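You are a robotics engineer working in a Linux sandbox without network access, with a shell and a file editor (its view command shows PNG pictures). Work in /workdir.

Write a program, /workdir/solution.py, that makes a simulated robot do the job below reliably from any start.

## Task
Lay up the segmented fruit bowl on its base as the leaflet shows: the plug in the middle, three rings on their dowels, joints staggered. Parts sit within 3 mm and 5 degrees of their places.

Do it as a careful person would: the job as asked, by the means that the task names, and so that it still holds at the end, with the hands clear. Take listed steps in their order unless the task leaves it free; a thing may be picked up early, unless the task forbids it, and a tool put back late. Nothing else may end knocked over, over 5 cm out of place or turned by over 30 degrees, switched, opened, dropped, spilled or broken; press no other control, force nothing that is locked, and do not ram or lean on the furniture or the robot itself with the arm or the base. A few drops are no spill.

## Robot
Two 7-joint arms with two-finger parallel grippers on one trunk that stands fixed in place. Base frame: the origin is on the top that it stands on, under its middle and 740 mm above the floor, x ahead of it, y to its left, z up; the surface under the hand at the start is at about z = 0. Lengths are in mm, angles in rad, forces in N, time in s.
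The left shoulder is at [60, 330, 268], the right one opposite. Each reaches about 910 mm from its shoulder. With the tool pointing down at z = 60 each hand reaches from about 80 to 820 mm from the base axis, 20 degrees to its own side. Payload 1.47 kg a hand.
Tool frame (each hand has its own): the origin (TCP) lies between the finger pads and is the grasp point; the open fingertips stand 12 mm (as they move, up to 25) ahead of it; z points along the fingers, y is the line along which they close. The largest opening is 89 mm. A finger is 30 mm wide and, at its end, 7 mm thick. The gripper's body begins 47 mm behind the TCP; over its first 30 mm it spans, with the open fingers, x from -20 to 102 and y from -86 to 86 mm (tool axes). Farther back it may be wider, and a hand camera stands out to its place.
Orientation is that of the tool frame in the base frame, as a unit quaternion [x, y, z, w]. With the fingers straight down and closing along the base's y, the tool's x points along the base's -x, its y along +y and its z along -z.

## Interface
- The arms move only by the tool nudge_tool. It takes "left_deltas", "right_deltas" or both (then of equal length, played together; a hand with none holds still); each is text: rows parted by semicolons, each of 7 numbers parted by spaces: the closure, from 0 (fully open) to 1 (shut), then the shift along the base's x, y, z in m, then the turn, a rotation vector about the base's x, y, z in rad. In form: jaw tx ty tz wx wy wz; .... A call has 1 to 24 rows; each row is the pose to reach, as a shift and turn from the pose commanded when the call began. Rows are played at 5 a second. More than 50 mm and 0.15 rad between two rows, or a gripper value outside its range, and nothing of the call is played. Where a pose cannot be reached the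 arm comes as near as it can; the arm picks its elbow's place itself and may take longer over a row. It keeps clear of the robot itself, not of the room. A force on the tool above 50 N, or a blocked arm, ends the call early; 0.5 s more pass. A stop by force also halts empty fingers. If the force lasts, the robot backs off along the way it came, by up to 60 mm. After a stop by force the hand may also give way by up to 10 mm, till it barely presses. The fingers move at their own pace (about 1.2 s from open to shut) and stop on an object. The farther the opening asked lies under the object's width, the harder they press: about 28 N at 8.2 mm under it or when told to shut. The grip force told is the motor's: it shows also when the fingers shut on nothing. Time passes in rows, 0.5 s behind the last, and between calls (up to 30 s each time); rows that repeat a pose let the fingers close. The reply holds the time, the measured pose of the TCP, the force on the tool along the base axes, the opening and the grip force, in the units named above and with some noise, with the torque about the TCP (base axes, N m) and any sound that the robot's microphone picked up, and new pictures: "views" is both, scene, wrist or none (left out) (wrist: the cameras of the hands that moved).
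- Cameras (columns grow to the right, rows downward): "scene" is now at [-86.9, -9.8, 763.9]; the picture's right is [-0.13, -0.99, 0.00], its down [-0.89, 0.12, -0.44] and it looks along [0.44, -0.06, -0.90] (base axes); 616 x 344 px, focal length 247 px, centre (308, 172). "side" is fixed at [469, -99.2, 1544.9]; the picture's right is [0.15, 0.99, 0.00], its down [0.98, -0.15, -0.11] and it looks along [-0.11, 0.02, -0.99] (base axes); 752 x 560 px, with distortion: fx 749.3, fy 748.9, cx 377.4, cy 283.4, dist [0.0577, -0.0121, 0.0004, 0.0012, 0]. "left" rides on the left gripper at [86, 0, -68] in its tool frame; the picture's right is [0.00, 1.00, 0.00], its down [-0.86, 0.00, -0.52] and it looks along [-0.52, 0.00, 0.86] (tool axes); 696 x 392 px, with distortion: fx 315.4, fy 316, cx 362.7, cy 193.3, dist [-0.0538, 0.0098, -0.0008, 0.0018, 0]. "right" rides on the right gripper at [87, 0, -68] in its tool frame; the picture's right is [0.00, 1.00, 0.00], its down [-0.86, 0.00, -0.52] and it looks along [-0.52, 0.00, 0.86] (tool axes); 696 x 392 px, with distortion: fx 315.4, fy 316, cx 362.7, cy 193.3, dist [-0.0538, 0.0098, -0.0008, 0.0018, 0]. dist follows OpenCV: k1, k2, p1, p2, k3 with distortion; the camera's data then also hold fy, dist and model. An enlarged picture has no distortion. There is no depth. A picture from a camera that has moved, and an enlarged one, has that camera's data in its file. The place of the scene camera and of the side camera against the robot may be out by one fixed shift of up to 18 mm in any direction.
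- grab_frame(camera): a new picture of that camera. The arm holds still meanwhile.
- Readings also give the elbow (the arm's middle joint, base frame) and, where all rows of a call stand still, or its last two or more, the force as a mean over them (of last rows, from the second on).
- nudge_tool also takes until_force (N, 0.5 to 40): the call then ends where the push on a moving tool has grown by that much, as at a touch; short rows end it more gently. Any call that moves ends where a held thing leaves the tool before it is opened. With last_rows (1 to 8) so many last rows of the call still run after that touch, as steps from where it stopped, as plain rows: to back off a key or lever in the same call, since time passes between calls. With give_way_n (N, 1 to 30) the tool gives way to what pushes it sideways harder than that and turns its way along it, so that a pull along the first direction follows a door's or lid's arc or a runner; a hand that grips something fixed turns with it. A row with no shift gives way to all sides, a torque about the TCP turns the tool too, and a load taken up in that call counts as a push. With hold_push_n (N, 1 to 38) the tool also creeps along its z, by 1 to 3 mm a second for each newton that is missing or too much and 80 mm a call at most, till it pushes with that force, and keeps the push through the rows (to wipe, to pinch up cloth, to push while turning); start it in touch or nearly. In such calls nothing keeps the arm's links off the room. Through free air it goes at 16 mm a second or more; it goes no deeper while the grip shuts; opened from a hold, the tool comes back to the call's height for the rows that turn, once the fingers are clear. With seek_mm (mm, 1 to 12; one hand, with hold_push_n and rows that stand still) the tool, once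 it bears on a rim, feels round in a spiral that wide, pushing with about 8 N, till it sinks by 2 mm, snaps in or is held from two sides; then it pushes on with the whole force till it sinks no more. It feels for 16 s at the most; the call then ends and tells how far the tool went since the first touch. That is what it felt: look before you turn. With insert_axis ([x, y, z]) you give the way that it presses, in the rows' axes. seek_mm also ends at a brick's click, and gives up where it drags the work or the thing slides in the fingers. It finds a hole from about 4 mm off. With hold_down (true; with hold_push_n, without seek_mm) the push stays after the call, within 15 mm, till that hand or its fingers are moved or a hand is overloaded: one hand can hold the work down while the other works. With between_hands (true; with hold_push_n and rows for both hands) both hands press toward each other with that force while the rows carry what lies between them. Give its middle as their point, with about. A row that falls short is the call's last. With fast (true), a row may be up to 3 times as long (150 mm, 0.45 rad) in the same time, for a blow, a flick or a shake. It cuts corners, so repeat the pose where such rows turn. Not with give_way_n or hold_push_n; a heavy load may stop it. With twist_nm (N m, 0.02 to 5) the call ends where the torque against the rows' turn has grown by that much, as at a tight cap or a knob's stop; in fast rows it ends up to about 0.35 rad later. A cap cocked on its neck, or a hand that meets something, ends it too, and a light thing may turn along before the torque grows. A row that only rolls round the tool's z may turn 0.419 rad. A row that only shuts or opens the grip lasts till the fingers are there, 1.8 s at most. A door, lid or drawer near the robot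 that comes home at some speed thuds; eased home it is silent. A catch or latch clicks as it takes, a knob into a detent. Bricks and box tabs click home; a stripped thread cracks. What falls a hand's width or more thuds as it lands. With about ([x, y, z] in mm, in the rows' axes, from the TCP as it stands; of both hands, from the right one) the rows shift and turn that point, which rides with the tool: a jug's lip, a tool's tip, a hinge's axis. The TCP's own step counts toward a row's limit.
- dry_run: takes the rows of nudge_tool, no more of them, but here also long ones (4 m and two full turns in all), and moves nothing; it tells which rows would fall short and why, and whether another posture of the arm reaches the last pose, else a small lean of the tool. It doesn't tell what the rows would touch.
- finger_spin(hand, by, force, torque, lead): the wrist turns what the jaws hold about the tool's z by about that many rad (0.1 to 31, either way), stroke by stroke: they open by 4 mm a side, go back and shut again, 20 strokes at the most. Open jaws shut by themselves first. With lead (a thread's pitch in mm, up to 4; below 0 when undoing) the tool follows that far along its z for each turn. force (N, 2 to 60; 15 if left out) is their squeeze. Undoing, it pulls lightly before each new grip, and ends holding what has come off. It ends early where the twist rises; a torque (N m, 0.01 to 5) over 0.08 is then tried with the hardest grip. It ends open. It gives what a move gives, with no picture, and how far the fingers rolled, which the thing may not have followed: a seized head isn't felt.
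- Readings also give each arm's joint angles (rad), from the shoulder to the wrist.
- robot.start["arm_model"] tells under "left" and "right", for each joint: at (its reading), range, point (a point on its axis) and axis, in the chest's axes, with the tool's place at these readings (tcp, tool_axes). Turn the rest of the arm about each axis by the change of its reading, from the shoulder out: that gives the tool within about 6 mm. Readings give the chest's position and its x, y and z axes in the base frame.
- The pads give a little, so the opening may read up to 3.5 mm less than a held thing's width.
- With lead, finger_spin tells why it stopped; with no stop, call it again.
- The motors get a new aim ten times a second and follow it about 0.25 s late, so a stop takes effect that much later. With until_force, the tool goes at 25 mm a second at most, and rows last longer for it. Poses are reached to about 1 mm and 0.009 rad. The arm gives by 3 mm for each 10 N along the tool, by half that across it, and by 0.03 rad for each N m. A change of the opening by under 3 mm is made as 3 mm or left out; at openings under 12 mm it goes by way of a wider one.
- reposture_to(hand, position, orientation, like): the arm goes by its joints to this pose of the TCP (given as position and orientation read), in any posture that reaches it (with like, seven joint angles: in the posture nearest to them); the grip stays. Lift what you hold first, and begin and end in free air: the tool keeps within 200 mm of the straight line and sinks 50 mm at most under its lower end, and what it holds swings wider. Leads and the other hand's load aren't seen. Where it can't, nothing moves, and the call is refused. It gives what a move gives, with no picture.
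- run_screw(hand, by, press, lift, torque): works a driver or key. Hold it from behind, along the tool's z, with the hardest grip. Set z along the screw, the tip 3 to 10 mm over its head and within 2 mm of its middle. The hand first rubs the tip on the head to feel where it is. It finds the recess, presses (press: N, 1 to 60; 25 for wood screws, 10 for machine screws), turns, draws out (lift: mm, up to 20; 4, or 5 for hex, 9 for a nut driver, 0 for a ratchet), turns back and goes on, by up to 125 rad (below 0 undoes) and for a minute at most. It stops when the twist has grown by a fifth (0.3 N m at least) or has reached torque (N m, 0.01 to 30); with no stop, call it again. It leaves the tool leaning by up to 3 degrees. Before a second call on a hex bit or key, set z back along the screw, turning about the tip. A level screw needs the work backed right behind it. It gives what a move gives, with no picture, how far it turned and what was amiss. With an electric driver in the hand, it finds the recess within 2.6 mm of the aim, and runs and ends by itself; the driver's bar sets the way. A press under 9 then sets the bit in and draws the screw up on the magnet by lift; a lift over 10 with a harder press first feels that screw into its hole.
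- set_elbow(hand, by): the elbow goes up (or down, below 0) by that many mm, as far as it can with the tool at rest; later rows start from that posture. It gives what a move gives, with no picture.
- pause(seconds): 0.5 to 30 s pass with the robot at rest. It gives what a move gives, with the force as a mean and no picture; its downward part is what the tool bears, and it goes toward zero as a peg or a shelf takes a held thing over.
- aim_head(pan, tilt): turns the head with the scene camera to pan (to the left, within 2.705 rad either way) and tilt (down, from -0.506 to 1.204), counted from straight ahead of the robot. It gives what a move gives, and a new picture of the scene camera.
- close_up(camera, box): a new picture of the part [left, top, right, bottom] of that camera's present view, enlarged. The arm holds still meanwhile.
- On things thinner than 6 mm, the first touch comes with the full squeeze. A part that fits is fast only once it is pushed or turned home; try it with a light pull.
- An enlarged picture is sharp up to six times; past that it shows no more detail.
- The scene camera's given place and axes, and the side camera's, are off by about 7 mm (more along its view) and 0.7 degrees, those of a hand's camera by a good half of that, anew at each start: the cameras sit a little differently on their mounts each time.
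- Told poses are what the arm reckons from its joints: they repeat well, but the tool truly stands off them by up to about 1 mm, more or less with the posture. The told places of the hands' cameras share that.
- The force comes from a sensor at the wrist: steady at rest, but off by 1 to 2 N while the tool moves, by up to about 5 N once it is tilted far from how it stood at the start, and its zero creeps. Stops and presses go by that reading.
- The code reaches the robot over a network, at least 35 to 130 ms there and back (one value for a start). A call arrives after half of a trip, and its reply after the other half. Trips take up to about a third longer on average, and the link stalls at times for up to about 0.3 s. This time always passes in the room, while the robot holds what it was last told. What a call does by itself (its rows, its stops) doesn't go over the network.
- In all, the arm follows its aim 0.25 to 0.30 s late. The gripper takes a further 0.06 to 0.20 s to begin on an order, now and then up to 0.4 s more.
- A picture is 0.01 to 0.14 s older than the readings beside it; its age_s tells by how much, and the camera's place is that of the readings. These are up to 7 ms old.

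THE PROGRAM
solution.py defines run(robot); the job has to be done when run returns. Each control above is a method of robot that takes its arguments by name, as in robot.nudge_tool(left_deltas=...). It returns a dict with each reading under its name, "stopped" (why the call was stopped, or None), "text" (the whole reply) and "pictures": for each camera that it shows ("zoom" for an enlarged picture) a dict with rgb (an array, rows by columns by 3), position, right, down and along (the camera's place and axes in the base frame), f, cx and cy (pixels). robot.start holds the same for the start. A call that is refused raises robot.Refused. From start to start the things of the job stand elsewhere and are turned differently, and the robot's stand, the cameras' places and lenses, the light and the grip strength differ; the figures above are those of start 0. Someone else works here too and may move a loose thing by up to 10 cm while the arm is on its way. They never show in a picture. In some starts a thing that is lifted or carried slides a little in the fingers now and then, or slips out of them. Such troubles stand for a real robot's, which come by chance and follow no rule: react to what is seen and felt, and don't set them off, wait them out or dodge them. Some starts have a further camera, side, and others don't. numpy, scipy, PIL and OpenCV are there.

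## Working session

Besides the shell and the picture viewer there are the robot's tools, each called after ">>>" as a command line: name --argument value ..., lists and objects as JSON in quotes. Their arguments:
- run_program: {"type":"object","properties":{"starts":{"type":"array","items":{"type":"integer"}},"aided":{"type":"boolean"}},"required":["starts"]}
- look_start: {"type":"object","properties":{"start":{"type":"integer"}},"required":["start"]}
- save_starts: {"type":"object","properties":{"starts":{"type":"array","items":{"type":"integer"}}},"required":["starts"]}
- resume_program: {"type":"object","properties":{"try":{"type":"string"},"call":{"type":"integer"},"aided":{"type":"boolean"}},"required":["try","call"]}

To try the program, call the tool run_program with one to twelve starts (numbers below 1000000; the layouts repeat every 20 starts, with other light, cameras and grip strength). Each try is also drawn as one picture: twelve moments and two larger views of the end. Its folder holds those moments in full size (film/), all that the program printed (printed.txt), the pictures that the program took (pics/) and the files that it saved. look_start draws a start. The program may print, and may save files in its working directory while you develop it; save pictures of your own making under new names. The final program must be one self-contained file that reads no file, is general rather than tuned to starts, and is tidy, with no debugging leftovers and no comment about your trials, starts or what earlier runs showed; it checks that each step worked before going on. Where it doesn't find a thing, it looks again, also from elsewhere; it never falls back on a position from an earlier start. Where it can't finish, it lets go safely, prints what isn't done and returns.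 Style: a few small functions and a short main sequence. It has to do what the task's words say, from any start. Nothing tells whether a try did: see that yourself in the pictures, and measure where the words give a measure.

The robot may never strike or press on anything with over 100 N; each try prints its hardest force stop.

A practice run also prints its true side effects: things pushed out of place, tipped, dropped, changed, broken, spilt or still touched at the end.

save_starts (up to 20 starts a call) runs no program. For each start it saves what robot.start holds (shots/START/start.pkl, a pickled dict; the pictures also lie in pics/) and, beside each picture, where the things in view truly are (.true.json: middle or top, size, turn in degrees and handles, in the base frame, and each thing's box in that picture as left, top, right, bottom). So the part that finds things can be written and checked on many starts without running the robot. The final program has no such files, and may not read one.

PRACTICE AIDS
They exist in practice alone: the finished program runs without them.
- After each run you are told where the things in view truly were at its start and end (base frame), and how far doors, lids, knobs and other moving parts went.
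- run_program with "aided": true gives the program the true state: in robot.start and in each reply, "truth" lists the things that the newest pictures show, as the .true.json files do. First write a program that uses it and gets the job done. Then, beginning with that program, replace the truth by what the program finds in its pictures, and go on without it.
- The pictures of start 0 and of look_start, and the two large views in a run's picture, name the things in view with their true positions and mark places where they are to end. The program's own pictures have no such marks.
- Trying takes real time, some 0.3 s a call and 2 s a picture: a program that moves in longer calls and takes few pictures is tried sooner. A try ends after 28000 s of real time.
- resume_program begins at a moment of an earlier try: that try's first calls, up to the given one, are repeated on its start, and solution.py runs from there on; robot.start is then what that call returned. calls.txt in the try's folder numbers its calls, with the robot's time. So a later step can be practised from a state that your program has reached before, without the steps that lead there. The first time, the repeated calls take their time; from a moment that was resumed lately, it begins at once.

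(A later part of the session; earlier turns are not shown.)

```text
    side 12 0.8s [96 98 95 94 96 89 86 81 75 65 56 55] ['BAD large [627.  141.7  10. ] true large [579.6 165.3  10. ] 25 sc0.59 su0.66 n224', 'BAD large [358.  -73.4  10. ] true large [344.5 -16.4  10. ] -28 sc0.54 su0.57 n215', 'BAD large [552.5 189.6  10. ] 
2 {'scene': ([346.8,  93.9,  -0.3]), 'right': None, 'left': None, 'side': ([357.9, 104.2,  -0. ])} [530.   91.4   1. ]
    left 8 0.6s [95 91 89 88 61 58 56 59] ['BAD large [592.  460.5  10. ] true large [596.2 422.3  10. ] -25 sc0.59 su0.62 n239', 'BAD large [492.7 392.7  10. ] true large [504.1 430.6  10. ] -25 sc0.59 su0.58 n231', 'BAD large [613.7 383.3  10. ] true large [
    scene 17 0.9s [94 93 92 95 92 89 95 85 88 81 78 66 76 70 63 62 62] ['BAD small [265.9 271.5  10. ] true small [266.5 296.1  10. ] -10 sc0.98 su0.66 n235', 'BAD large [609.3 368.3  10. ] true large [596.2 422.3  10. ] 24 sc0.45 su0.77 n241', 'BAD medium [39
    side 12 0.9s [ 98  96 100  93  93  94  88  90  81  74  57  56] ['BAD large [146.2  40.3  10. ] true large [155.9   7.3  10. ] 24 sc0.63 su0.58 n177', 'BAD small [509.  403.6  10. ] true large [504.1 430.6  10. ] -12 sc0.51 su0.56 n234']
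3 {'scene': ([339.4, -87.7,  -0.1]), 'right': None, 'left': None, 'side': ([336.4, -88. ,   0.2])} [537.  -85.4  -1. ]
    left 6 0.4s [96 91 73 59 63 56] ['BAD large [440.6 -38.4  10. ] true large [455.1  -2.2  10. ] -27 sc0.62 su0.60 n163', 'BAD large [443.2 368.9  10. ] true large [492.  342.9  10. ] -30 sc0.51 su0.63 n193', 'BAD large [541.2 363.7  10. ] true large [492.  
    scene 14 0.8s [ 96  93  93 100  86  86  85  87  80  81  72  61  57  57] ['BAD small [ 436.9 -131.6   10. ] true small [ 463.6 -183.7   10. ] -147 sc0.50 su0.61 n147', 'BAD medium [362.6  20.3  10. ] true medium [356.2  67.5  10. ] -159 sc0.48 su0.58 n219',
    side 13 1.0s [ 97  97  98  97  95 100  88  86  91  76  70  78  56] ['BAD large [429.2 -40.5  10. ] true large [455.1  -2.2  10. ] -28 sc0.53 su0.79 n127', 'BAD large [430.2 363.9  10. ] true large [492.  342.9  10. ] -31 sc0.58 su0.56 n241']
4 {'scene': ([297. ,  54.3,  -1. ]), 'right': ([305.1,  51.9,  -0.7]), 'left': None, 'side': ([295.2,  51.7,   0. ])} [485.   48.6  -1. ]
    left 7 0.6s [97 88 83 83 64 56 70] ['BAD small [429.4 -13.5  10. ] true small [426.4  -8.4  10. ] -7 sc0.94 su0.57 n231', 'BAD large [304.9 161.8  10. ] true large [320.8 194.1  10. ] -24 sc0.59 su0.70 n124']
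    right 5 0.4s [97 92 87 62 67] ['BAD small [427.3  -5.2  10. ] true small [426.4  -8.4  10. ] 8 sc0.99 su0.62 n237', 'BAD large [327. 236.  10.] true large [320.8 194.1  10. ] 31 sc0.54 su0.68 n108']
    scene 15 1.0s [97 96 94 94 93 89 92 88 86 89 85 87 58 69 56] ['BAD small [ 315.2 -314.2   10. ] true large [ 327.  -346.4   10. ] 20 sc0.87 su0.59 n231', 'BAD large [233.5 -59.5  10. ] true large [231.9 -97.6  10. ] -27 sc0.56 su0.70 n213', 'BAD large [317
    side 11 0.8s [96 92 89 93 84 81 85 75 80 66 58] ['BAD large [297.8 154.6  10. ] true large [320.8 194.1  10. ] -25 sc0.58 su0.67 n157', 'BAD large [242.7 -46.6  10. ] true large [231.9 -97.6  10. ] -37 sc0.55 su0.58 n163']
5 {'scene': ([340.6, 105.8,   0.6]), 'right': ([350.1, 104.9,   0.3]), 'left': ([358.2, 106.3,   0.4]), 'side': ([341.2, 103.3,   0.3])} [527. 136.   0.]
    left 9 0.6s [96 96 92 89 92 82 67 65 55] ['BAD medium [ 602.  -237.2   10. ] true medium [ 587.5 -231.9   10. ] 1 sc0.90 su0.93 n249', 'BAD medium [439.8 243.3  10. ] true medium [431.2 250.4  10. ] 7 sc0.99 su0.68 n273', 'BAD large [479.  412.1  10. ] tru
    scene 20 0.9s [93 92 93 90 89 88 87 84 83 82 77 77 71 65 67 64 66 65 64 57] ['BAD small [ 362.4 -278.5   10. ] true large [ 360.6 -312.4   10. ] 23 sc0.85 su0.65 n236', 'BAD large [474.3 484.6  10. ] true large [471.1 449.1  10. ] -24 sc0.59 su0.68 n237', 
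6 {'scene': ([341.3, 115.7,   0.7]), 'right': None, 'left': None, 'side': ([349.6, 113.5,   0.1])} [538.   84.6  -1. ]
    left 6 0.5s [96 93 86 81 63 57] ['BAD large [357.6 344.7  10. ] true large [377.  303.7  10. ] 28 sc0.58 su0.64 n179', 'BAD large [369.2 256.3  10. ] true large [377.  303.7  10. ] -31 sc0.47 su0.57 n163']
    right 6 0.4s [80 80 79 65 76 58] ['BAD large [364.1 234.7  10. ] true large [377.  303.7  10. ] -39 sc0.47 su0.77 n65', 'BAD large [ 428.8 -254.5   10. ] true large [ 410.4 -294.6   10. ] -25 sc0.61 su0.59 n241']
    scene 16 1.0s [94 94 89 95 89 83 87 80 77 76 82 75 70 70 63 57] ['BAD large [188.2 -15.3  10. ] true large [235.4 -28.1  10. ] -25 sc0.58 su0.70 n206', 'BAD medium [370.   -5.8  10. ] true medium [379.7 -48.5  10. ] 27 sc0.49 su0.70 n248', 'BAD large [ 425
    side 12 0.8s [98 97 95 93 88 85 83 72 71 73 71 59] ['BAD medium [273.1 572.   10. ] true medium [281.  565.2  10. ] -6 sc0.88 su0.71 n276', 'BAD large [284.1  -4.6  10. ] true large [235.4 -28.1  10. ] 32 sc0.49 su0.59 n165']
7 {'scene': ([338.7, 109. ,  -0. ]), 'right': None, 'left': ([350.2, 105.6,  -0.6]), 'side': ([348.6, 115.4,   0.2])} [525.  122.4   1. ]
    left 6 0.6s [98 92 87 82 57 58] ['BAD large [498.1 479.2  10. ] true large [521.6 455.9  10. ] -25 sc0.60 su0.59 n241']
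    scene 19 1.1s [ 95 100  93  89  89  88  88  88  86  93  91  82  89  74  62  62  59  55  57] ['BAD large [433.9 158.   10. ] true small [461.6 119.6  10. ] 35 sc0.46 su0.75 n135', 'BAD large [ 245.9 -112.9   10. ] true large [228.5 -90.2  10. ] 23 sc0.58 su
    side 8 0.9s [91 92 86 81 84 77 75 55] ['BAD medium [450.4 280.3  10. ] true medium [451.8 276.   10. ] -5 sc0.75 su0.56 n256']
8 {'scene': ([338.1,  99. ,  -0.5]), 'right': ([348.8, 105.9,  -0.1]), 'left': ([342.7, 102.8,   0.1]), 'side': ([353.5, 104.8,  -0.2])} [541.  90.   0.]
    left 7 0.7s [100  96  96  95  90  68  62] ['BAD medium [ 447.1 -254.8   10. ] true medium [ 454.8 -258.    10. ] 7 sc0.64 su0.63 n139']
    right 6 0.6s [98 95 94 84 77 71] ['BAD large [374.6 310.7  10. ] true large [378.1 320.8  10. ] -8 sc0.74 su0.72 n157']
    scene 14 0.8s [ 93  95  92  88  85  86  86 100  83  82  79  63  58  57] ['BAD large [353.6 272.2  10. ] true large [378.1 320.8  10. ] -27 sc0.56 su0.64 n222', 'BAD large [ 363.7 -313.8   10. ] true large [ 381.1 -271.2   10. ] -26 sc0.56 su0.58 n254', 'BA
9 {'scene': ([347.4,  16.7,  -0.2]), 'right': None, 'left': ([349.4,   3.7,  -0.2]), 'side': ([342.6,   9.9,  -0.2])} [537.   7.   0.]
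    left 9 0.7s [95 82 80 82 69 67 79 61 57] ['BAD medium [ 327.8 -111.9   10. ] true medium [ 320.5 -109.3   10. ] -6 sc0.74 su0.62 n225', 'BAD large [463.8 289.7  10. ] true large [468.  250.6  10. ] 25 sc0.63 su0.57 n238']
    right 6 0.4s [92 92 88 88 56 61] ['BAD large [ 356.1 -525.6   10. ] true large [ 340.1 -488.3   10. ] 26 sc0.62 su0.57 n220', 'BAD small [446.4  42.4  10. ] true small [469.5  71.9  10. ] -40 sc0.47 su0.62 n123']
    scene 16 1.1s [88 87 87 86 85 84 83 82 85 80 78 80 67 65 65 56] ['BAD large [ 159.6 -111.9   10. ] true large [ 125.6 -146.7   10. ] -26 sc0.60 su0.66 n225', 'BAD large [ 352.5 -510.    10. ] true large [ 340.1 -488.3   10. ] 23 sc0.58 su0.65 n234', 'BAD l
    side 15 1.0s [100  98  96  94  93  92  91  90  92  83  84  61  60  59  56] ['BAD large [ 148.8 -120.4   10. ] true large [ 125.6 -146.7   10. ] -25 sc0.60 su0.60 n177', 'BAD large [  98.7 -178.1   10. ] true large [ 125.6 -146.7   10. ] 25 sc0.53 su0.60 n1
10 {'scene': ([347.6, 102.1,  -0.2]), 'right': None, 'left': None, 'side': ([347.1, 108.3,  -0.3])} [510.1 165.2   3. ]
    scene 18 0.8s [93 90 87 87 87 89 86 90 84 83 73 70 57 70 60 59 60 61] ['BAD large [350.5 280.   10. ] true large [364.  314.5  10. ] -21 sc0.60 su0.70 n223', 'BAD small [589.3 452.9  10. ] true large [545.4 458.5  10. ] 31 sc0.81 su0.58 n236', 'BAD large [
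    side 14 1.0s [98 97 98 96 96 96 94 94 91 86 87 60 58 56] ['BAD large [583.  455.1  10. ] true large [545.4 458.5  10. ] 24 sc0.61 su0.60 n238', 'BAD large [ 339.7 -255.8   10. ] true large [ 305.1 -286.3   10. ] -31 sc0.59 su0.59 n233', 'BAD large [ 186.7 
11 {'scene': ([349.9, 113.7,  -0.4]), 'right': None, 'left': ([353. , 110.4,   0.8]), 'side': ([357.7,  92.8,  -0.4])} [529.  152.4   1. ]
    left 5 0.4s [100  79  74  65  57] ['BAD large [456.1 375.7  10. ] true large [442.9 339.   10. ] -24 sc0.59 su0.57 n214']
    scene 16 1.0s [91 90 91 92 89 89 86 84 80 87 89 74 68 68 62 59] ['BAD large [458.6 382.6  10. ] true large [442.9 339.   10. ] -24 sc0.61 su0.68 n238', 'BAD medium [369.9  28.1  10. ] true medium [327.3   5.2  10. ] 36 sc0.49 su0.68 n160', 'BAD large [460.
    side 15 1.0s [98 96 96 96 96 94 89 89 89 92 82 83 81 65 57] ['BAD large [334.  -99.3  10. ] true large [ 342.9 -120.9   10. ] 24 sc0.56 su0.65 n217', 'BAD large [ 345.8 -180.8   10. ] true large [ 342.9 -120.9   10. ] -30 sc0.58 su0.57 n254']
12 {'scene': ([ 306.7, -135.7,   -0.5]), 'right': None, 'left': ([ 299.6, -141.2,   -0. ]), 'side': ([ 299.5, -145.2,   -0.1])} [ 466.1 -247.8   -2. ]
    scene 11 0.8s [ 98  93 100  94  90  88  83  85  77  71  65] ['BAD medium [387.5 -50.4  10. ] true medium [398.4 -27.7  10. ] -24 sc0.56 su0.66 n179']
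    side 11 0.7s [96 94 94 93 92 92 90 80 64 69 60] ['BAD large [ 185.2 -308.6   10. ] true large [ 186.1 -315.8   10. ] 6 sc0.78 su0.65 n214', 'BAD large [ 296.6 -550.1   10. ] true large [ 309.1 -506.8   10. ] -26 sc0.51 su0.61 n231']
13 {'scene': ([346.1, 100.9,  -0.2]), 'right': ([348.9, 103.4,  -0.6]), 'left': ([345.9, 107.7,  -0.3]), 'side': ([347. , 111.3,   0. ])} [527.1  75.2   3. ]
    left 4 0.4s [96 93 97 58] ['BAD medium [349.1 -40.6  10. ] true medium [384.2 -54.9  10. ] 24 sc0.46 su0.59 n231']
    right 8 0.4s [98 98 93 89 87 56 56 56] ['BAD large [ 396.  -207.3   10. ] true large [ 427.6 -234.4   10. ] 25 sc0.60 su0.57 n208', 'BAD medium [427.  297.8  10. ] true medium [425.1 255.7  10. ] 36 sc0.52 su0.56 n155', 'BAD medium [394.4 214.5  10. ] true
    scene 14 0.8s [95 95 94 93 92 94 91 90 88 88 92 63 58 55] ['BAD large [460.7 428.   10. ] true large [483.3 462.   10. ] 21 sc0.60 su0.64 n227', 'BAD large [ 400.8 -212.8   10. ] true large [ 427.6 -234.4   10. ] 24 sc0.58 su0.58 n227']
    side 14 0.9s [96 95 95 94 91 88 90 86 90 62 69 61 62 58] ['BAD small [ 250.9 -335.2   10. ] true small [ 254.8 -332.7   10. ] 6 sc0.99 su0.63 n239', 'BAD large [169.  531.5  10. ] true large [163.5 531.8  10. ] 6 sc0.72 su0.61 n241', 'BAD large [459.1 432.
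14 {'scene': ([347.9, 106.2,  -0.7]), 'right': None, 'left': None, 'side': ([353.1, 110. ,  -0.1])} [515.1 193.2   3. ]
    right 5 0.4s [91 93 80 78 61] ['BAD large [ 387.1 -235.8   10. ] true large [ 394.1 -280.8   10. ] 28 sc0.54 su0.62 n128']
    scene 14 0.8s [95 96 95 92 87 87 87 89 95 91 91 67 61 61] ['BAD large [500.8 532.4  10. ] true large [542.4 531.6  10. ] 28 sc0.54 su0.68 n227', 'BAD large [ 192.3 -232.8   10. ] true large [ 227.4 -205.4   10. ] 25 sc0.61 su0.62 n241', 'BAD large [ 378.8 
    side 13 0.8s [100  95  98  88  88  87  76  76  82  71  56  62  57] ['BAD medium [194.5 475.9  10. ] true medium [189.6 463.   10. ] 7 sc0.99 su0.71 n259', 'BAD small [ 250.4 -192.5   10. ] true large [ 227.4 -205.4   10. ] -13 sc0.84 su0.57 n181', 'BAD lar
15 {'scene': ([364. ,  99.4,  -0.5]), 'right': ([359.4, 105.3,  -0.1]), 'left': ([356.2, 116.9,   0.1]), 'side': ([363.3, 105.7,   0.2])} [527.  85.   0.]
    left 4 0.3s [87 79 64 63] ['BAD large [581.1 424.4  10. ] true large [573.  458.7  10. ] 25 sc0.61 su0.64 n241', 'BAD large [593. 500.  10.] true large [573.  458.7  10. ] -25 sc0.60 su0.63 n221']
    scene 15 0.8s [94 91 89 90 80 81 84 79 81 66 65 62 60 58 61] ['BAD large [ 185.  -151.3   10. ] true large [ 212.3 -146.9   10. ] -26 sc0.56 su0.66 n214', 'BAD large [ 410.5 -333.3   10. ] true large [ 404.  -285.1   10. ] -27 sc0.55 su0.63 n254', 'BAD lar
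    side 14 0.9s [ 99  96 100  96  92  90  93  89  81  77  68  62  56  55] ['BAD large [ 416.5 -323.8   10. ] true large [ 404.  -285.1   10. ] -25 sc0.58 su0.62 n177', 'BAD large [379.3 300.6  10. ] true large [361.5 339.8  10. ] -24 sc0.60 su0.56 n222', 'BAD
16 {'scene': ([358.5,  94.8,  -0.6]), 'right': ([354.7, 106.2,   0.2]), 'left': None, 'side': ([355.5, 111.6,   0.1])} [531.   88.4   1. ]
    left 10 0.6s [96 95 93 93 73 59 71 61 59 56] ['BAD large [ 302.8 -108.9   10. ] true large [ 302.1 -119.    10. ] 7 sc0.65 su0.74 n146', 'BAD medium [ 616.5 -245.8   10. ] true medium [ 611.2 -224.2   10. ] 18 sc0.83 su0.60 n256', 'BAD large [281.7 -60.3  
    right 8 0.5s [ 98  97  96 100  83  73  64  63] ['BAD large [ 308.1 -129.1   10. ] true large [ 302.1 -119.    10. ] -5 sc0.71 su0.84 n92', 'BAD large [300.3 -82.6  10. ] true large [ 302.1 -119.    10. ] 24 sc0.49 su0.73 n78', 'BAD large [363.5 235.5  10. 
    scene 18 1.0s [98 96 92 91 90 88 86 88 92 88 87 79 56 70 60 62 55 58] ['BAD small [ 151.1 -178.5   10. ] true large [ 135.9 -131.    10. ] 19 sc0.85 su0.56 n225', 'BAD large [462.  549.6  10. ] true large [482.6 540.4  10. ] -24 sc0.49 su0.71 n241', 'BAD l
    side 14 0.9s [100  97  97  96  95  95  92  89  90  85  76  62  62  57] ['BAD large [497.7 547.   10. ] true large [482.6 540.4  10. ] 6 sc0.88 su0.77 n229', 'BAD medium [183.4 452.8  10. ] true medium [173.4 444.3  10. ] 5 sc0.89 su0.63 n227', 'BAD large [
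17 {'scene': ([ 361.3, -217.6,   -0.2]), 'right': ([ 347.7, -199.9,    0.1]), 'left': None, 'side': ([ 357.3, -210.5,    0.2])} [ 518.1 -206.8   -2. ]
    left 14 0.8s [96 81 83 79 81 76 63 57 65 60 61 60 56 58] ['BAD small [ 267.9 -450.6   10. ] true small [ 268.4 -454.6   10. ] 7 sc0.84 su0.64 n231', 'BAD small [ 304.6 -174.2   10. ] true small [209.4 -87.7  10. ] 166 sc0.49 su0.66 n144', 'BAD large [651.2
    right 8 0.6s [100  95  92  92  95  85  59  56] ['BAD large [ 360.  -610.2   10. ] true large [ 368.1 -568.6   10. ] -25 sc0.53 su0.56 n240']
    scene 13 0.7s [93 89 96 90 89 85 76 84 75 74 65 60 59] ['BAD medium [ 463.  -186.9   10. ] true medium [ 459.8 -126.5   10. ] -27 sc0.45 su0.74 n151', 'BAD large [ 349.7 -118.6   10. ] true large [346.1 -51.4  10. ] -27 sc0.59 su0.65 n229', 'BAD large [647
    side 12 0.8s [100  95  95  92  94  92  85  80  79  72  55  61] ['BAD large [  85.7 -542.5   10. ] true large [  80.7 -514.8   10. ] 5 sc0.70 su0.56 n219', 'BAD medium [ 458.6 -185.1   10. ] true medium [ 459.8 -126.5   10. ] -31 sc0.50 su0.61 n161']
18 {'scene': ([357.1, 113.7,   0. ]), 'right': None, 'left': None, 'side': ([352.4,  90.5,  -0.1])} [537. 105.   0.]
    left 10 0.7s [100  91  89  86  74  83  72  74  69  57] ['BAD large [ 373.6 -290.4   10. ] true large [ 370.6 -287.4   10. ] 6 sc0.72 su0.74 n148', 'BAD medium [269.5 471.2  10. ] true medium [268.5 481.5  10. ] -11 sc0.65 su0.58 n166']
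    right 4 0.2s [95 97 89 72] ['BAD large [ 370.4 -272.8   10. ] true large [ 370.6 -287.4   10. ] 7 sc0.62 su0.72 n86']
    scene 17 1.0s [97 91 90 91 88 92 85 85 88 87 84 92 76 62 62 62 57] ['BAD large [ 378.4 -243.7   10. ] true large [ 370.6 -287.4   10. ] 25 sc0.55 su0.63 n239', 'BAD large [503.6 496.7  10. ] true large [530.1 481.9  10. ] 25 sc0.54 su0.62 n228', 'BAD mediu
    side 16 0.9s [96 95 95 94 96 93 91 92 91 86 83 76 63 55 58 56] ['BAD large [386.8 314.3  10. ] true large [393.1 294.2  10. ] 25 sc0.56 su0.63 n254', 'BAD large [ 374.8 -259.4   10. ] true large [ 370.6 -287.4   10. ] 28 sc0.60 su0.55 n235', 'BAD large [56
19 {'scene': ([375.8, 110. ,   0.8]), 'right': ([352.8, 104.5,  -0.2]), 'left': ([350.9, 110.6,   0.5]), 'side': ([364.2, 113. ,   0.1])} [537. 107.   0.]
    left 11 0.7s [100  96  94  92  89  86  84  72  58  55  55] ['BAD medium [270.8 -37.6  10. ] true medium [256.2 -40.2  10. ] -8 sc0.76 su0.58 n230', 'BAD large [ 412.7 -296.4   10. ] true large [ 393.1 -253.6   10. ] -33 sc0.57 su0.55 n159', 'BAD large [570
    right 5 0.4s [98 96 96 96 57] ['BAD small [584.  399.5  10. ] true large [581.1 443.2  10. ] -30 sc0.48 su0.58 n113']
    scene 18 0.9s [ 96  95 100  94  92  89  90  86  86  92  86  84  64  61  63  61  60  62] ['BAD large [211.4  85.1  10. ] true large [147.9  86.3  10. ] 27 sc0.58 su0.65 n220', 'BAD large [ 394.2 -230.5   10. ] true large [ 393.1 -253.6   10. ] 26 sc0.60 su0
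0 [349.7 -91.8   0.4 350.5 -92.9   0.2]
1 [ 349.9 -194.7   -0.8  350.2 -193.    -0. ]
2 [349.3 106.1  -0.3 350.8 107.   -0. ]
3 [349.  -93.2  -0.1 349.3 -92.7   0.2]
4 [299.1  56.5  -1.  300.1  56.1   0. ]
5 [348.8 107.2   0.6 350.4 106.9   0.3]
6 [349.8 108.2   0.7 349.6 106.7   0.1]
7 [350.9 106.8  -0.  350.5 106.    0.2]
8 [347.1 106.8  -0.5 350.4 106.8  -0.2]
9 [349.    6.3  -0.2 350.    7.   -0.2]
10 [350.8 106.6  -0.2 349.7 106.9  -0.3]
11 [348.7 106.   -0.4 350.  107.1  -0.4]
12 [ 300.9 -142.4   -0.5  299.7 -142.6   -0.1]
13 [349.8 107.2  -0.2 349.9 107.    0. ]
14 [349.2 106.3  -0.7 349.7 106.6  -0.1]
15 [348.9 106.3  -0.5 349.9 106.6   0.2]
16 [350.2 106.5  -0.6 350.5 107.1   0.1]
17 [ 350.  -192.4   -0.2  350.1 -192.7    0.2]
18 [350.1 105.5   0.  350.1 107.   -0.1]
19 [350.9 106.9   0.8 349.9 106.7   0.1]
```

```bash
cd /workdir && ls && ls work && cat work/p1_shapes.py
```

```text
pics
runs
shots
solution.py
start0
work
a.png
all.txt
b.png
bases.pkl
c.png
col.py
e2
e3
g.png
lib0.py
m.py
m_left_0.png
m_left_1.png
m_left_2.png
m_right_0.png
m_right_1.png
m_right_2.png
m_scene_0.png
m_scene_1.png
m_scene_2.png
m_side_0.png
m_side_1.png
m_side_2.png
meas.py
meas2.py
mont.py
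p1_shapes.py
p2_vision.py
rect.py
t_vis.py
w.png
x.py
"""Lay up the segmented fruit bowl: the plug, then three staggered rings on their dowels.

Lengths are in mm and angles in degrees, except joint angles (rad). A pose is a 4 x 4 matrix in
the base frame. The "hand frame" is the tool frame turned half round its y, so that its z is up
when the fingers point down; the hand's camera then sits on its -x side.
"""
import functools
import itertools
from collections import namedtuple

import cv2
import numpy as np
from scipy import ndimage
from scipy.optimize import least_squares
from scipy.spatial.transform import Rotation

MAT, BIRCH, WALNUT, YEW, PAPER, UNKNOWN = range(6)
# holes and dowels: (radius, angle to either side); seat: height, and turn of the first seat
Kind = namedtuple("Kind", "wood inner outer height holes dowels seat turn count")
KINDS = {
    "base": Kind(BIRCH, 0, 75.6, 52, None, (56, 30), 0, 0, 1),
    "plug": Kind(YEW, 0, 15, 25, None, None, 40, 0, 1),
    "small": Kind(BIRCH, 45, 80, 20, (56, 30), (70, 22.5), 52, 0, 4),
    "medium": Kind(WALNUT, 60, 96, 20, (70, 22.5), (86, 22.5), 72, 45, 4),
    "large": Kind(BIRCH, 76, 108, 20, (86, 22.5), None, 92, 0, 4),
}
ORDER = ("plug", "small", "medium", "large")
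DOWEL_RADIUS, DOWEL_HEIGHT, HOLE_RADIUS, SOCKET_RADIUS, JOINT_GAP = 4, 12, 4.4, 15.2, 0.4
STAND_RADIUS, STAND_HEIGHT = 55, 34
LEAFLET_WIDTH, LEAFLET_DEPTH, LEAFLET_HEIGHT, LEAFLET_RUN = 420, 195, 265, 140
FLIP = np.diag([-1.0, 1.0, -1.0, 1.0])
inv = np.linalg.inv
norm = np.linalg.norm


class Stuck(Exception):
    """The job cannot go on."""


# ---------------------------------------------------------------- geometry

def pose(x=0.0, y=0.0, z=0.0, yaw=0.0, pitch=0.0, roll=0.0):
    matrix = np.eye(4)
    matrix[:3, :3] = Rotation.from_euler("ZYX", [yaw, pitch, roll], degrees=True).as_matrix()
    matrix[:3, 3] = x, y, z
    return matrix


def numbers(matrix):
    """The six numbers that pose() takes."""
    return np.r_[matrix[:3, 3], Rotation.from_matrix(matrix[:3, :3]).as_euler("ZYX", degrees=True)]


def twist(vector):
    """Pose from a shift and a rotation vector."""
    matrix = np.eye(4)
    matrix[:3, :3] = cv2.Rodrigues(np.radians(vector[3:6], dtype=float))[0]
    matrix[:3, 3] = vector[:3]
    return matrix


def offset(start, end):
    """Shift and rotation vector, in the base's axes, from one pose to another."""
    turn = Rotation.from_matrix(end[:3, :3] @ start[:3, :3].T).as_rotvec(degrees=True)
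    return np.r_[end[:3, 3] - start[:3, 3], turn]


def moved(matrix, points):
    return points @ matrix[:3, :3].T + matrix[:3, 3]


def polar(radius, angle, z=0.0):
    angle = np.radians(angle)
    return np.stack(np.broadcast_arrays(radius * np.cos(angle), radius * np.sin(angle), z), -1)


def bearing(vector):
    return np.degrees(np.arctan2(vector[1], vector[0]))


def lattice(*axes):
    return np.array(list(itertools.product(*axes)), float)


def arc(centre, radius, start, end, spacing=2.5):
    """Points and tangents along a level arc."""
    count = max(5, int(np.radians(end - start) * radius / spacing))
    angles = start + (np.arange(count) + 0.5) / count * (end - start)
    return np.hstack([centre + polar(radius, angles), polar(1, angles + 90)])


def line(start, end, spacing=2.0):
    """Points and tangents along a straight edge."""
    length = norm(end - start)
    shares = np.linspace(0, 1, max(3, int(length / spacing)) + 2)[1:-1, None]
    return np.hstack([start + shares * (end - start), 0 * shares + (end - start) / length])


def peg_outline(foot, radius, height, chamfer, eye):
    """What outlines an upright, chamfered cylinder seen from eye."""
    near = bearing(eye - foot)
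    top = np.array([0, 0, height - chamfer])
    sides = [foot + polar(radius, near + side) for side in (-85, 85)]
    return [arc(foot, radius, near - 70, near + 70, 1.5),
            arc(foot + top, radius, near + 100, near + 260, 1.5),
            *(line(side, side + top, 1.5) for side in sides)]


class Thing:
    """The base, the plug or a segment. Its frame lies on its underside, on the bowl's axis."""

    def __init__(self, name, where):
        self.name, self.kind, self.pose = name, KINDS[name], where
        kind = self.kind
        self.pivot = np.array([(kind.inner + kind.outer) / 2 if kind.inner else 0, 0, kind.height / 2])
        quarters = (0, 90, 180, 270) if name == "base" else (0,)
        self.dowels = [polar(kind.dowels[0], quarter + side * kind.dowels[1], kind.height)
                       for quarter in quarters for side in (-1, 1)] if kind.dowels else []

    @property
    def middle(self):
        return moved(self.pose, self.pivot)

    def distance(self, points):
        """Signed distance of points from the thing; it errs on the near side."""
        kind = self.kind
        x, y, z = np.moveaxis((points - self.pose[:3, 3]) @ self.pose[:3, :3], -1, 0)
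        radius, y, x = np.hypot(x, y), abs(y), x if kind.inner else abs(x)
        gap = np.maximum(radius - kind.outer, abs(z - kind.height / 2) - kind.height / 2)
        if kind.inner:
            gap = np.maximum(gap, np.maximum(kind.inner - radius, (y - x) * 0.707 + JOINT_GAP))
        if self.name == "base":
            gap = np.maximum(gap, np.minimum(STAND_HEIGHT - z, radius - STAND_RADIUS))
            x, y = np.maximum(x, y), np.minimum(x, y)
        if kind.dowels:
            foot = self.dowels[1]
            gap = np.minimum(gap, np.maximum(np.hypot(x - foot[0], y - foot[1]) - DOWEL_RADIUS,
                                             abs(z - foot[2]) - DOWEL_HEIGHT))
        return gap

    def edges(self, eye):
        """Points and tangents of the edges that may show from eye, in the base frame."""
        kind, eye = self.kind, moved(inv(self.pose), eye)
        top = np.array([0, 0, kind.height])
        found = [edge for foot in self.dowels
                 for edge in peg_outline(foot, DOWEL_RADIUS, DOWEL_HEIGHT, 1.5, eye)]
        if self.name == "base":
            found += [arc(top, kind.outer, 0, 360), arc(top, SOCKET_RADIUS, 0, 360)]
        elif self.name == "plug":
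            found += peg_outline(np.array([0, 0, 1.0]), kind.outer, kind.height - 1, 1, eye)
        else:
            for face in (0 * top, top):
                found += [arc(face, radius, -43, 43) for radius in (kind.inner, kind.outer)]
                for side in (-1, 1):
                    back = face + polar(JOINT_GAP, -45 * side)
                    found.append(line(back + polar(kind.inner, 45 * side), back + polar(kind.outer, 45 * side)))
            found += [arc(top + polar(kind.holes[0], side * kind.holes[1]), HOLE_RADIUS, 0, 360, 1.5)
                      for side in (-1, 1)]
        found = np.vstack(found)
        return moved(self.pose, found[:, :3]), found[:, 3:] @ self.pose[:3, :3].T

    def hull(self):
        """Points on the rims of its top and underside, and on its dowels."""
        kind = self.kind
        angles = np.linspace(-45, 45, 19) if kind.inner else np.arange(0, 360, 15)
        floor = STAND_HEIGHT if self.name == "base" else 0
        rims = [polar(radius, angles, z) for radius in (kind.inner, (kind.inner + kind.outer) / 2, kind.outer)
                for z in (floor, kind.height)]
        return moved(self.pose, np.vstack(rims + [foot + [0, 0, DOWEL_HEIGHT] for foot in self.dowels]))


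class Leaflet:
    """The leaning leaflet. Its frame lies in the middle of its front edge, x to its back."""

    def __init__(self, where, width=LEAFLET_WIDTH):
        self.pose, self.width = where, width

    def distance(self, points):
        x, y, z = np.moveaxis(moved(inv(self.pose), points), -1, 0)
        face = (z * LEAFLET_RUN - x * LEAFLET_HEIGHT) / np.hypot(LEAFLET_RUN, LEAFLET_HEIGHT)
        return np.max([face, abs(y) - self.width / 2, z - LEAFLET_HEIGHT, x - LEAFLET_DEPTH], 0)

    def hull(self):
        sides = (-self.width / 2, self.width / 2)
        return moved(self.pose, np.vstack([lattice((0, LEAFLET_DEPTH), sides, (0,)),
                                           lattice((LEAFLET_RUN, LEAFLET_DEPTH), sides, (LEAFLET_HEIGHT,))]))


def tip_reach(opening):
    """How far the fingertips stand ahead of the TCP: the fingers swing on 55 mm links."""
    return np.sqrt(55 ** 2 - (opening / 2 - 9) ** 2) - 29.9


def finger_thickness(height):
    return np.interp(height, (0, 10, 11, 38, 42, 73, 80, 104), (7, 7, 13.5, 13.5, 17, 48, 48, 28))


class Fingers:
    """The two fingers, as what they hide from the hand's camera."""

    def __init__(self, where, opening):
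        self.pose, self.opening = where, opening

    def distance(self, points):
        x, y, z = np.moveaxis(moved(inv(self.pose), points), -1, 0)
        out, height = abs(y) - self.opening / 2, z + tip_reach(self.opening)
        return np.max([abs(x) - 15.5, -out, out - finger_thickness(height), -height], 0)


@functools.cache
def hand_hull(opening):
    """Points on the fingers and, with some room to spare, on the gripper and its camera."""
    heights = np.r_[0:80:5.5, 80:105:12]
    fingers = [(x * (15 if height < 67 else 7), side * (opening / 2 + out), height - tip_reach(opening))
               for height in heights for out in (0, finger_thickness(height))
               for x in (-1, -0.5, 0, 0.5, 1) for side in (-1, 1)]
    body = lattice(np.linspace(-27, 27, 4), np.linspace(-55, 55, 7), (45, 70, 95, 120, 145))
    camera = lattice((-114, -95, -76), (-16, 0, 16), (62, 82, 104))
    fittings = np.vstack([lattice((58,), (-20, 20), (82, 122)), lattice((0,), (57,), (150, 175))])
    flange = np.vstack([polar(44, np.arange(0, 360, 30), z) for z in (150, 175, 200, 225)])
    return np.vstack([fingers, body, camera, fittings, flange])
```

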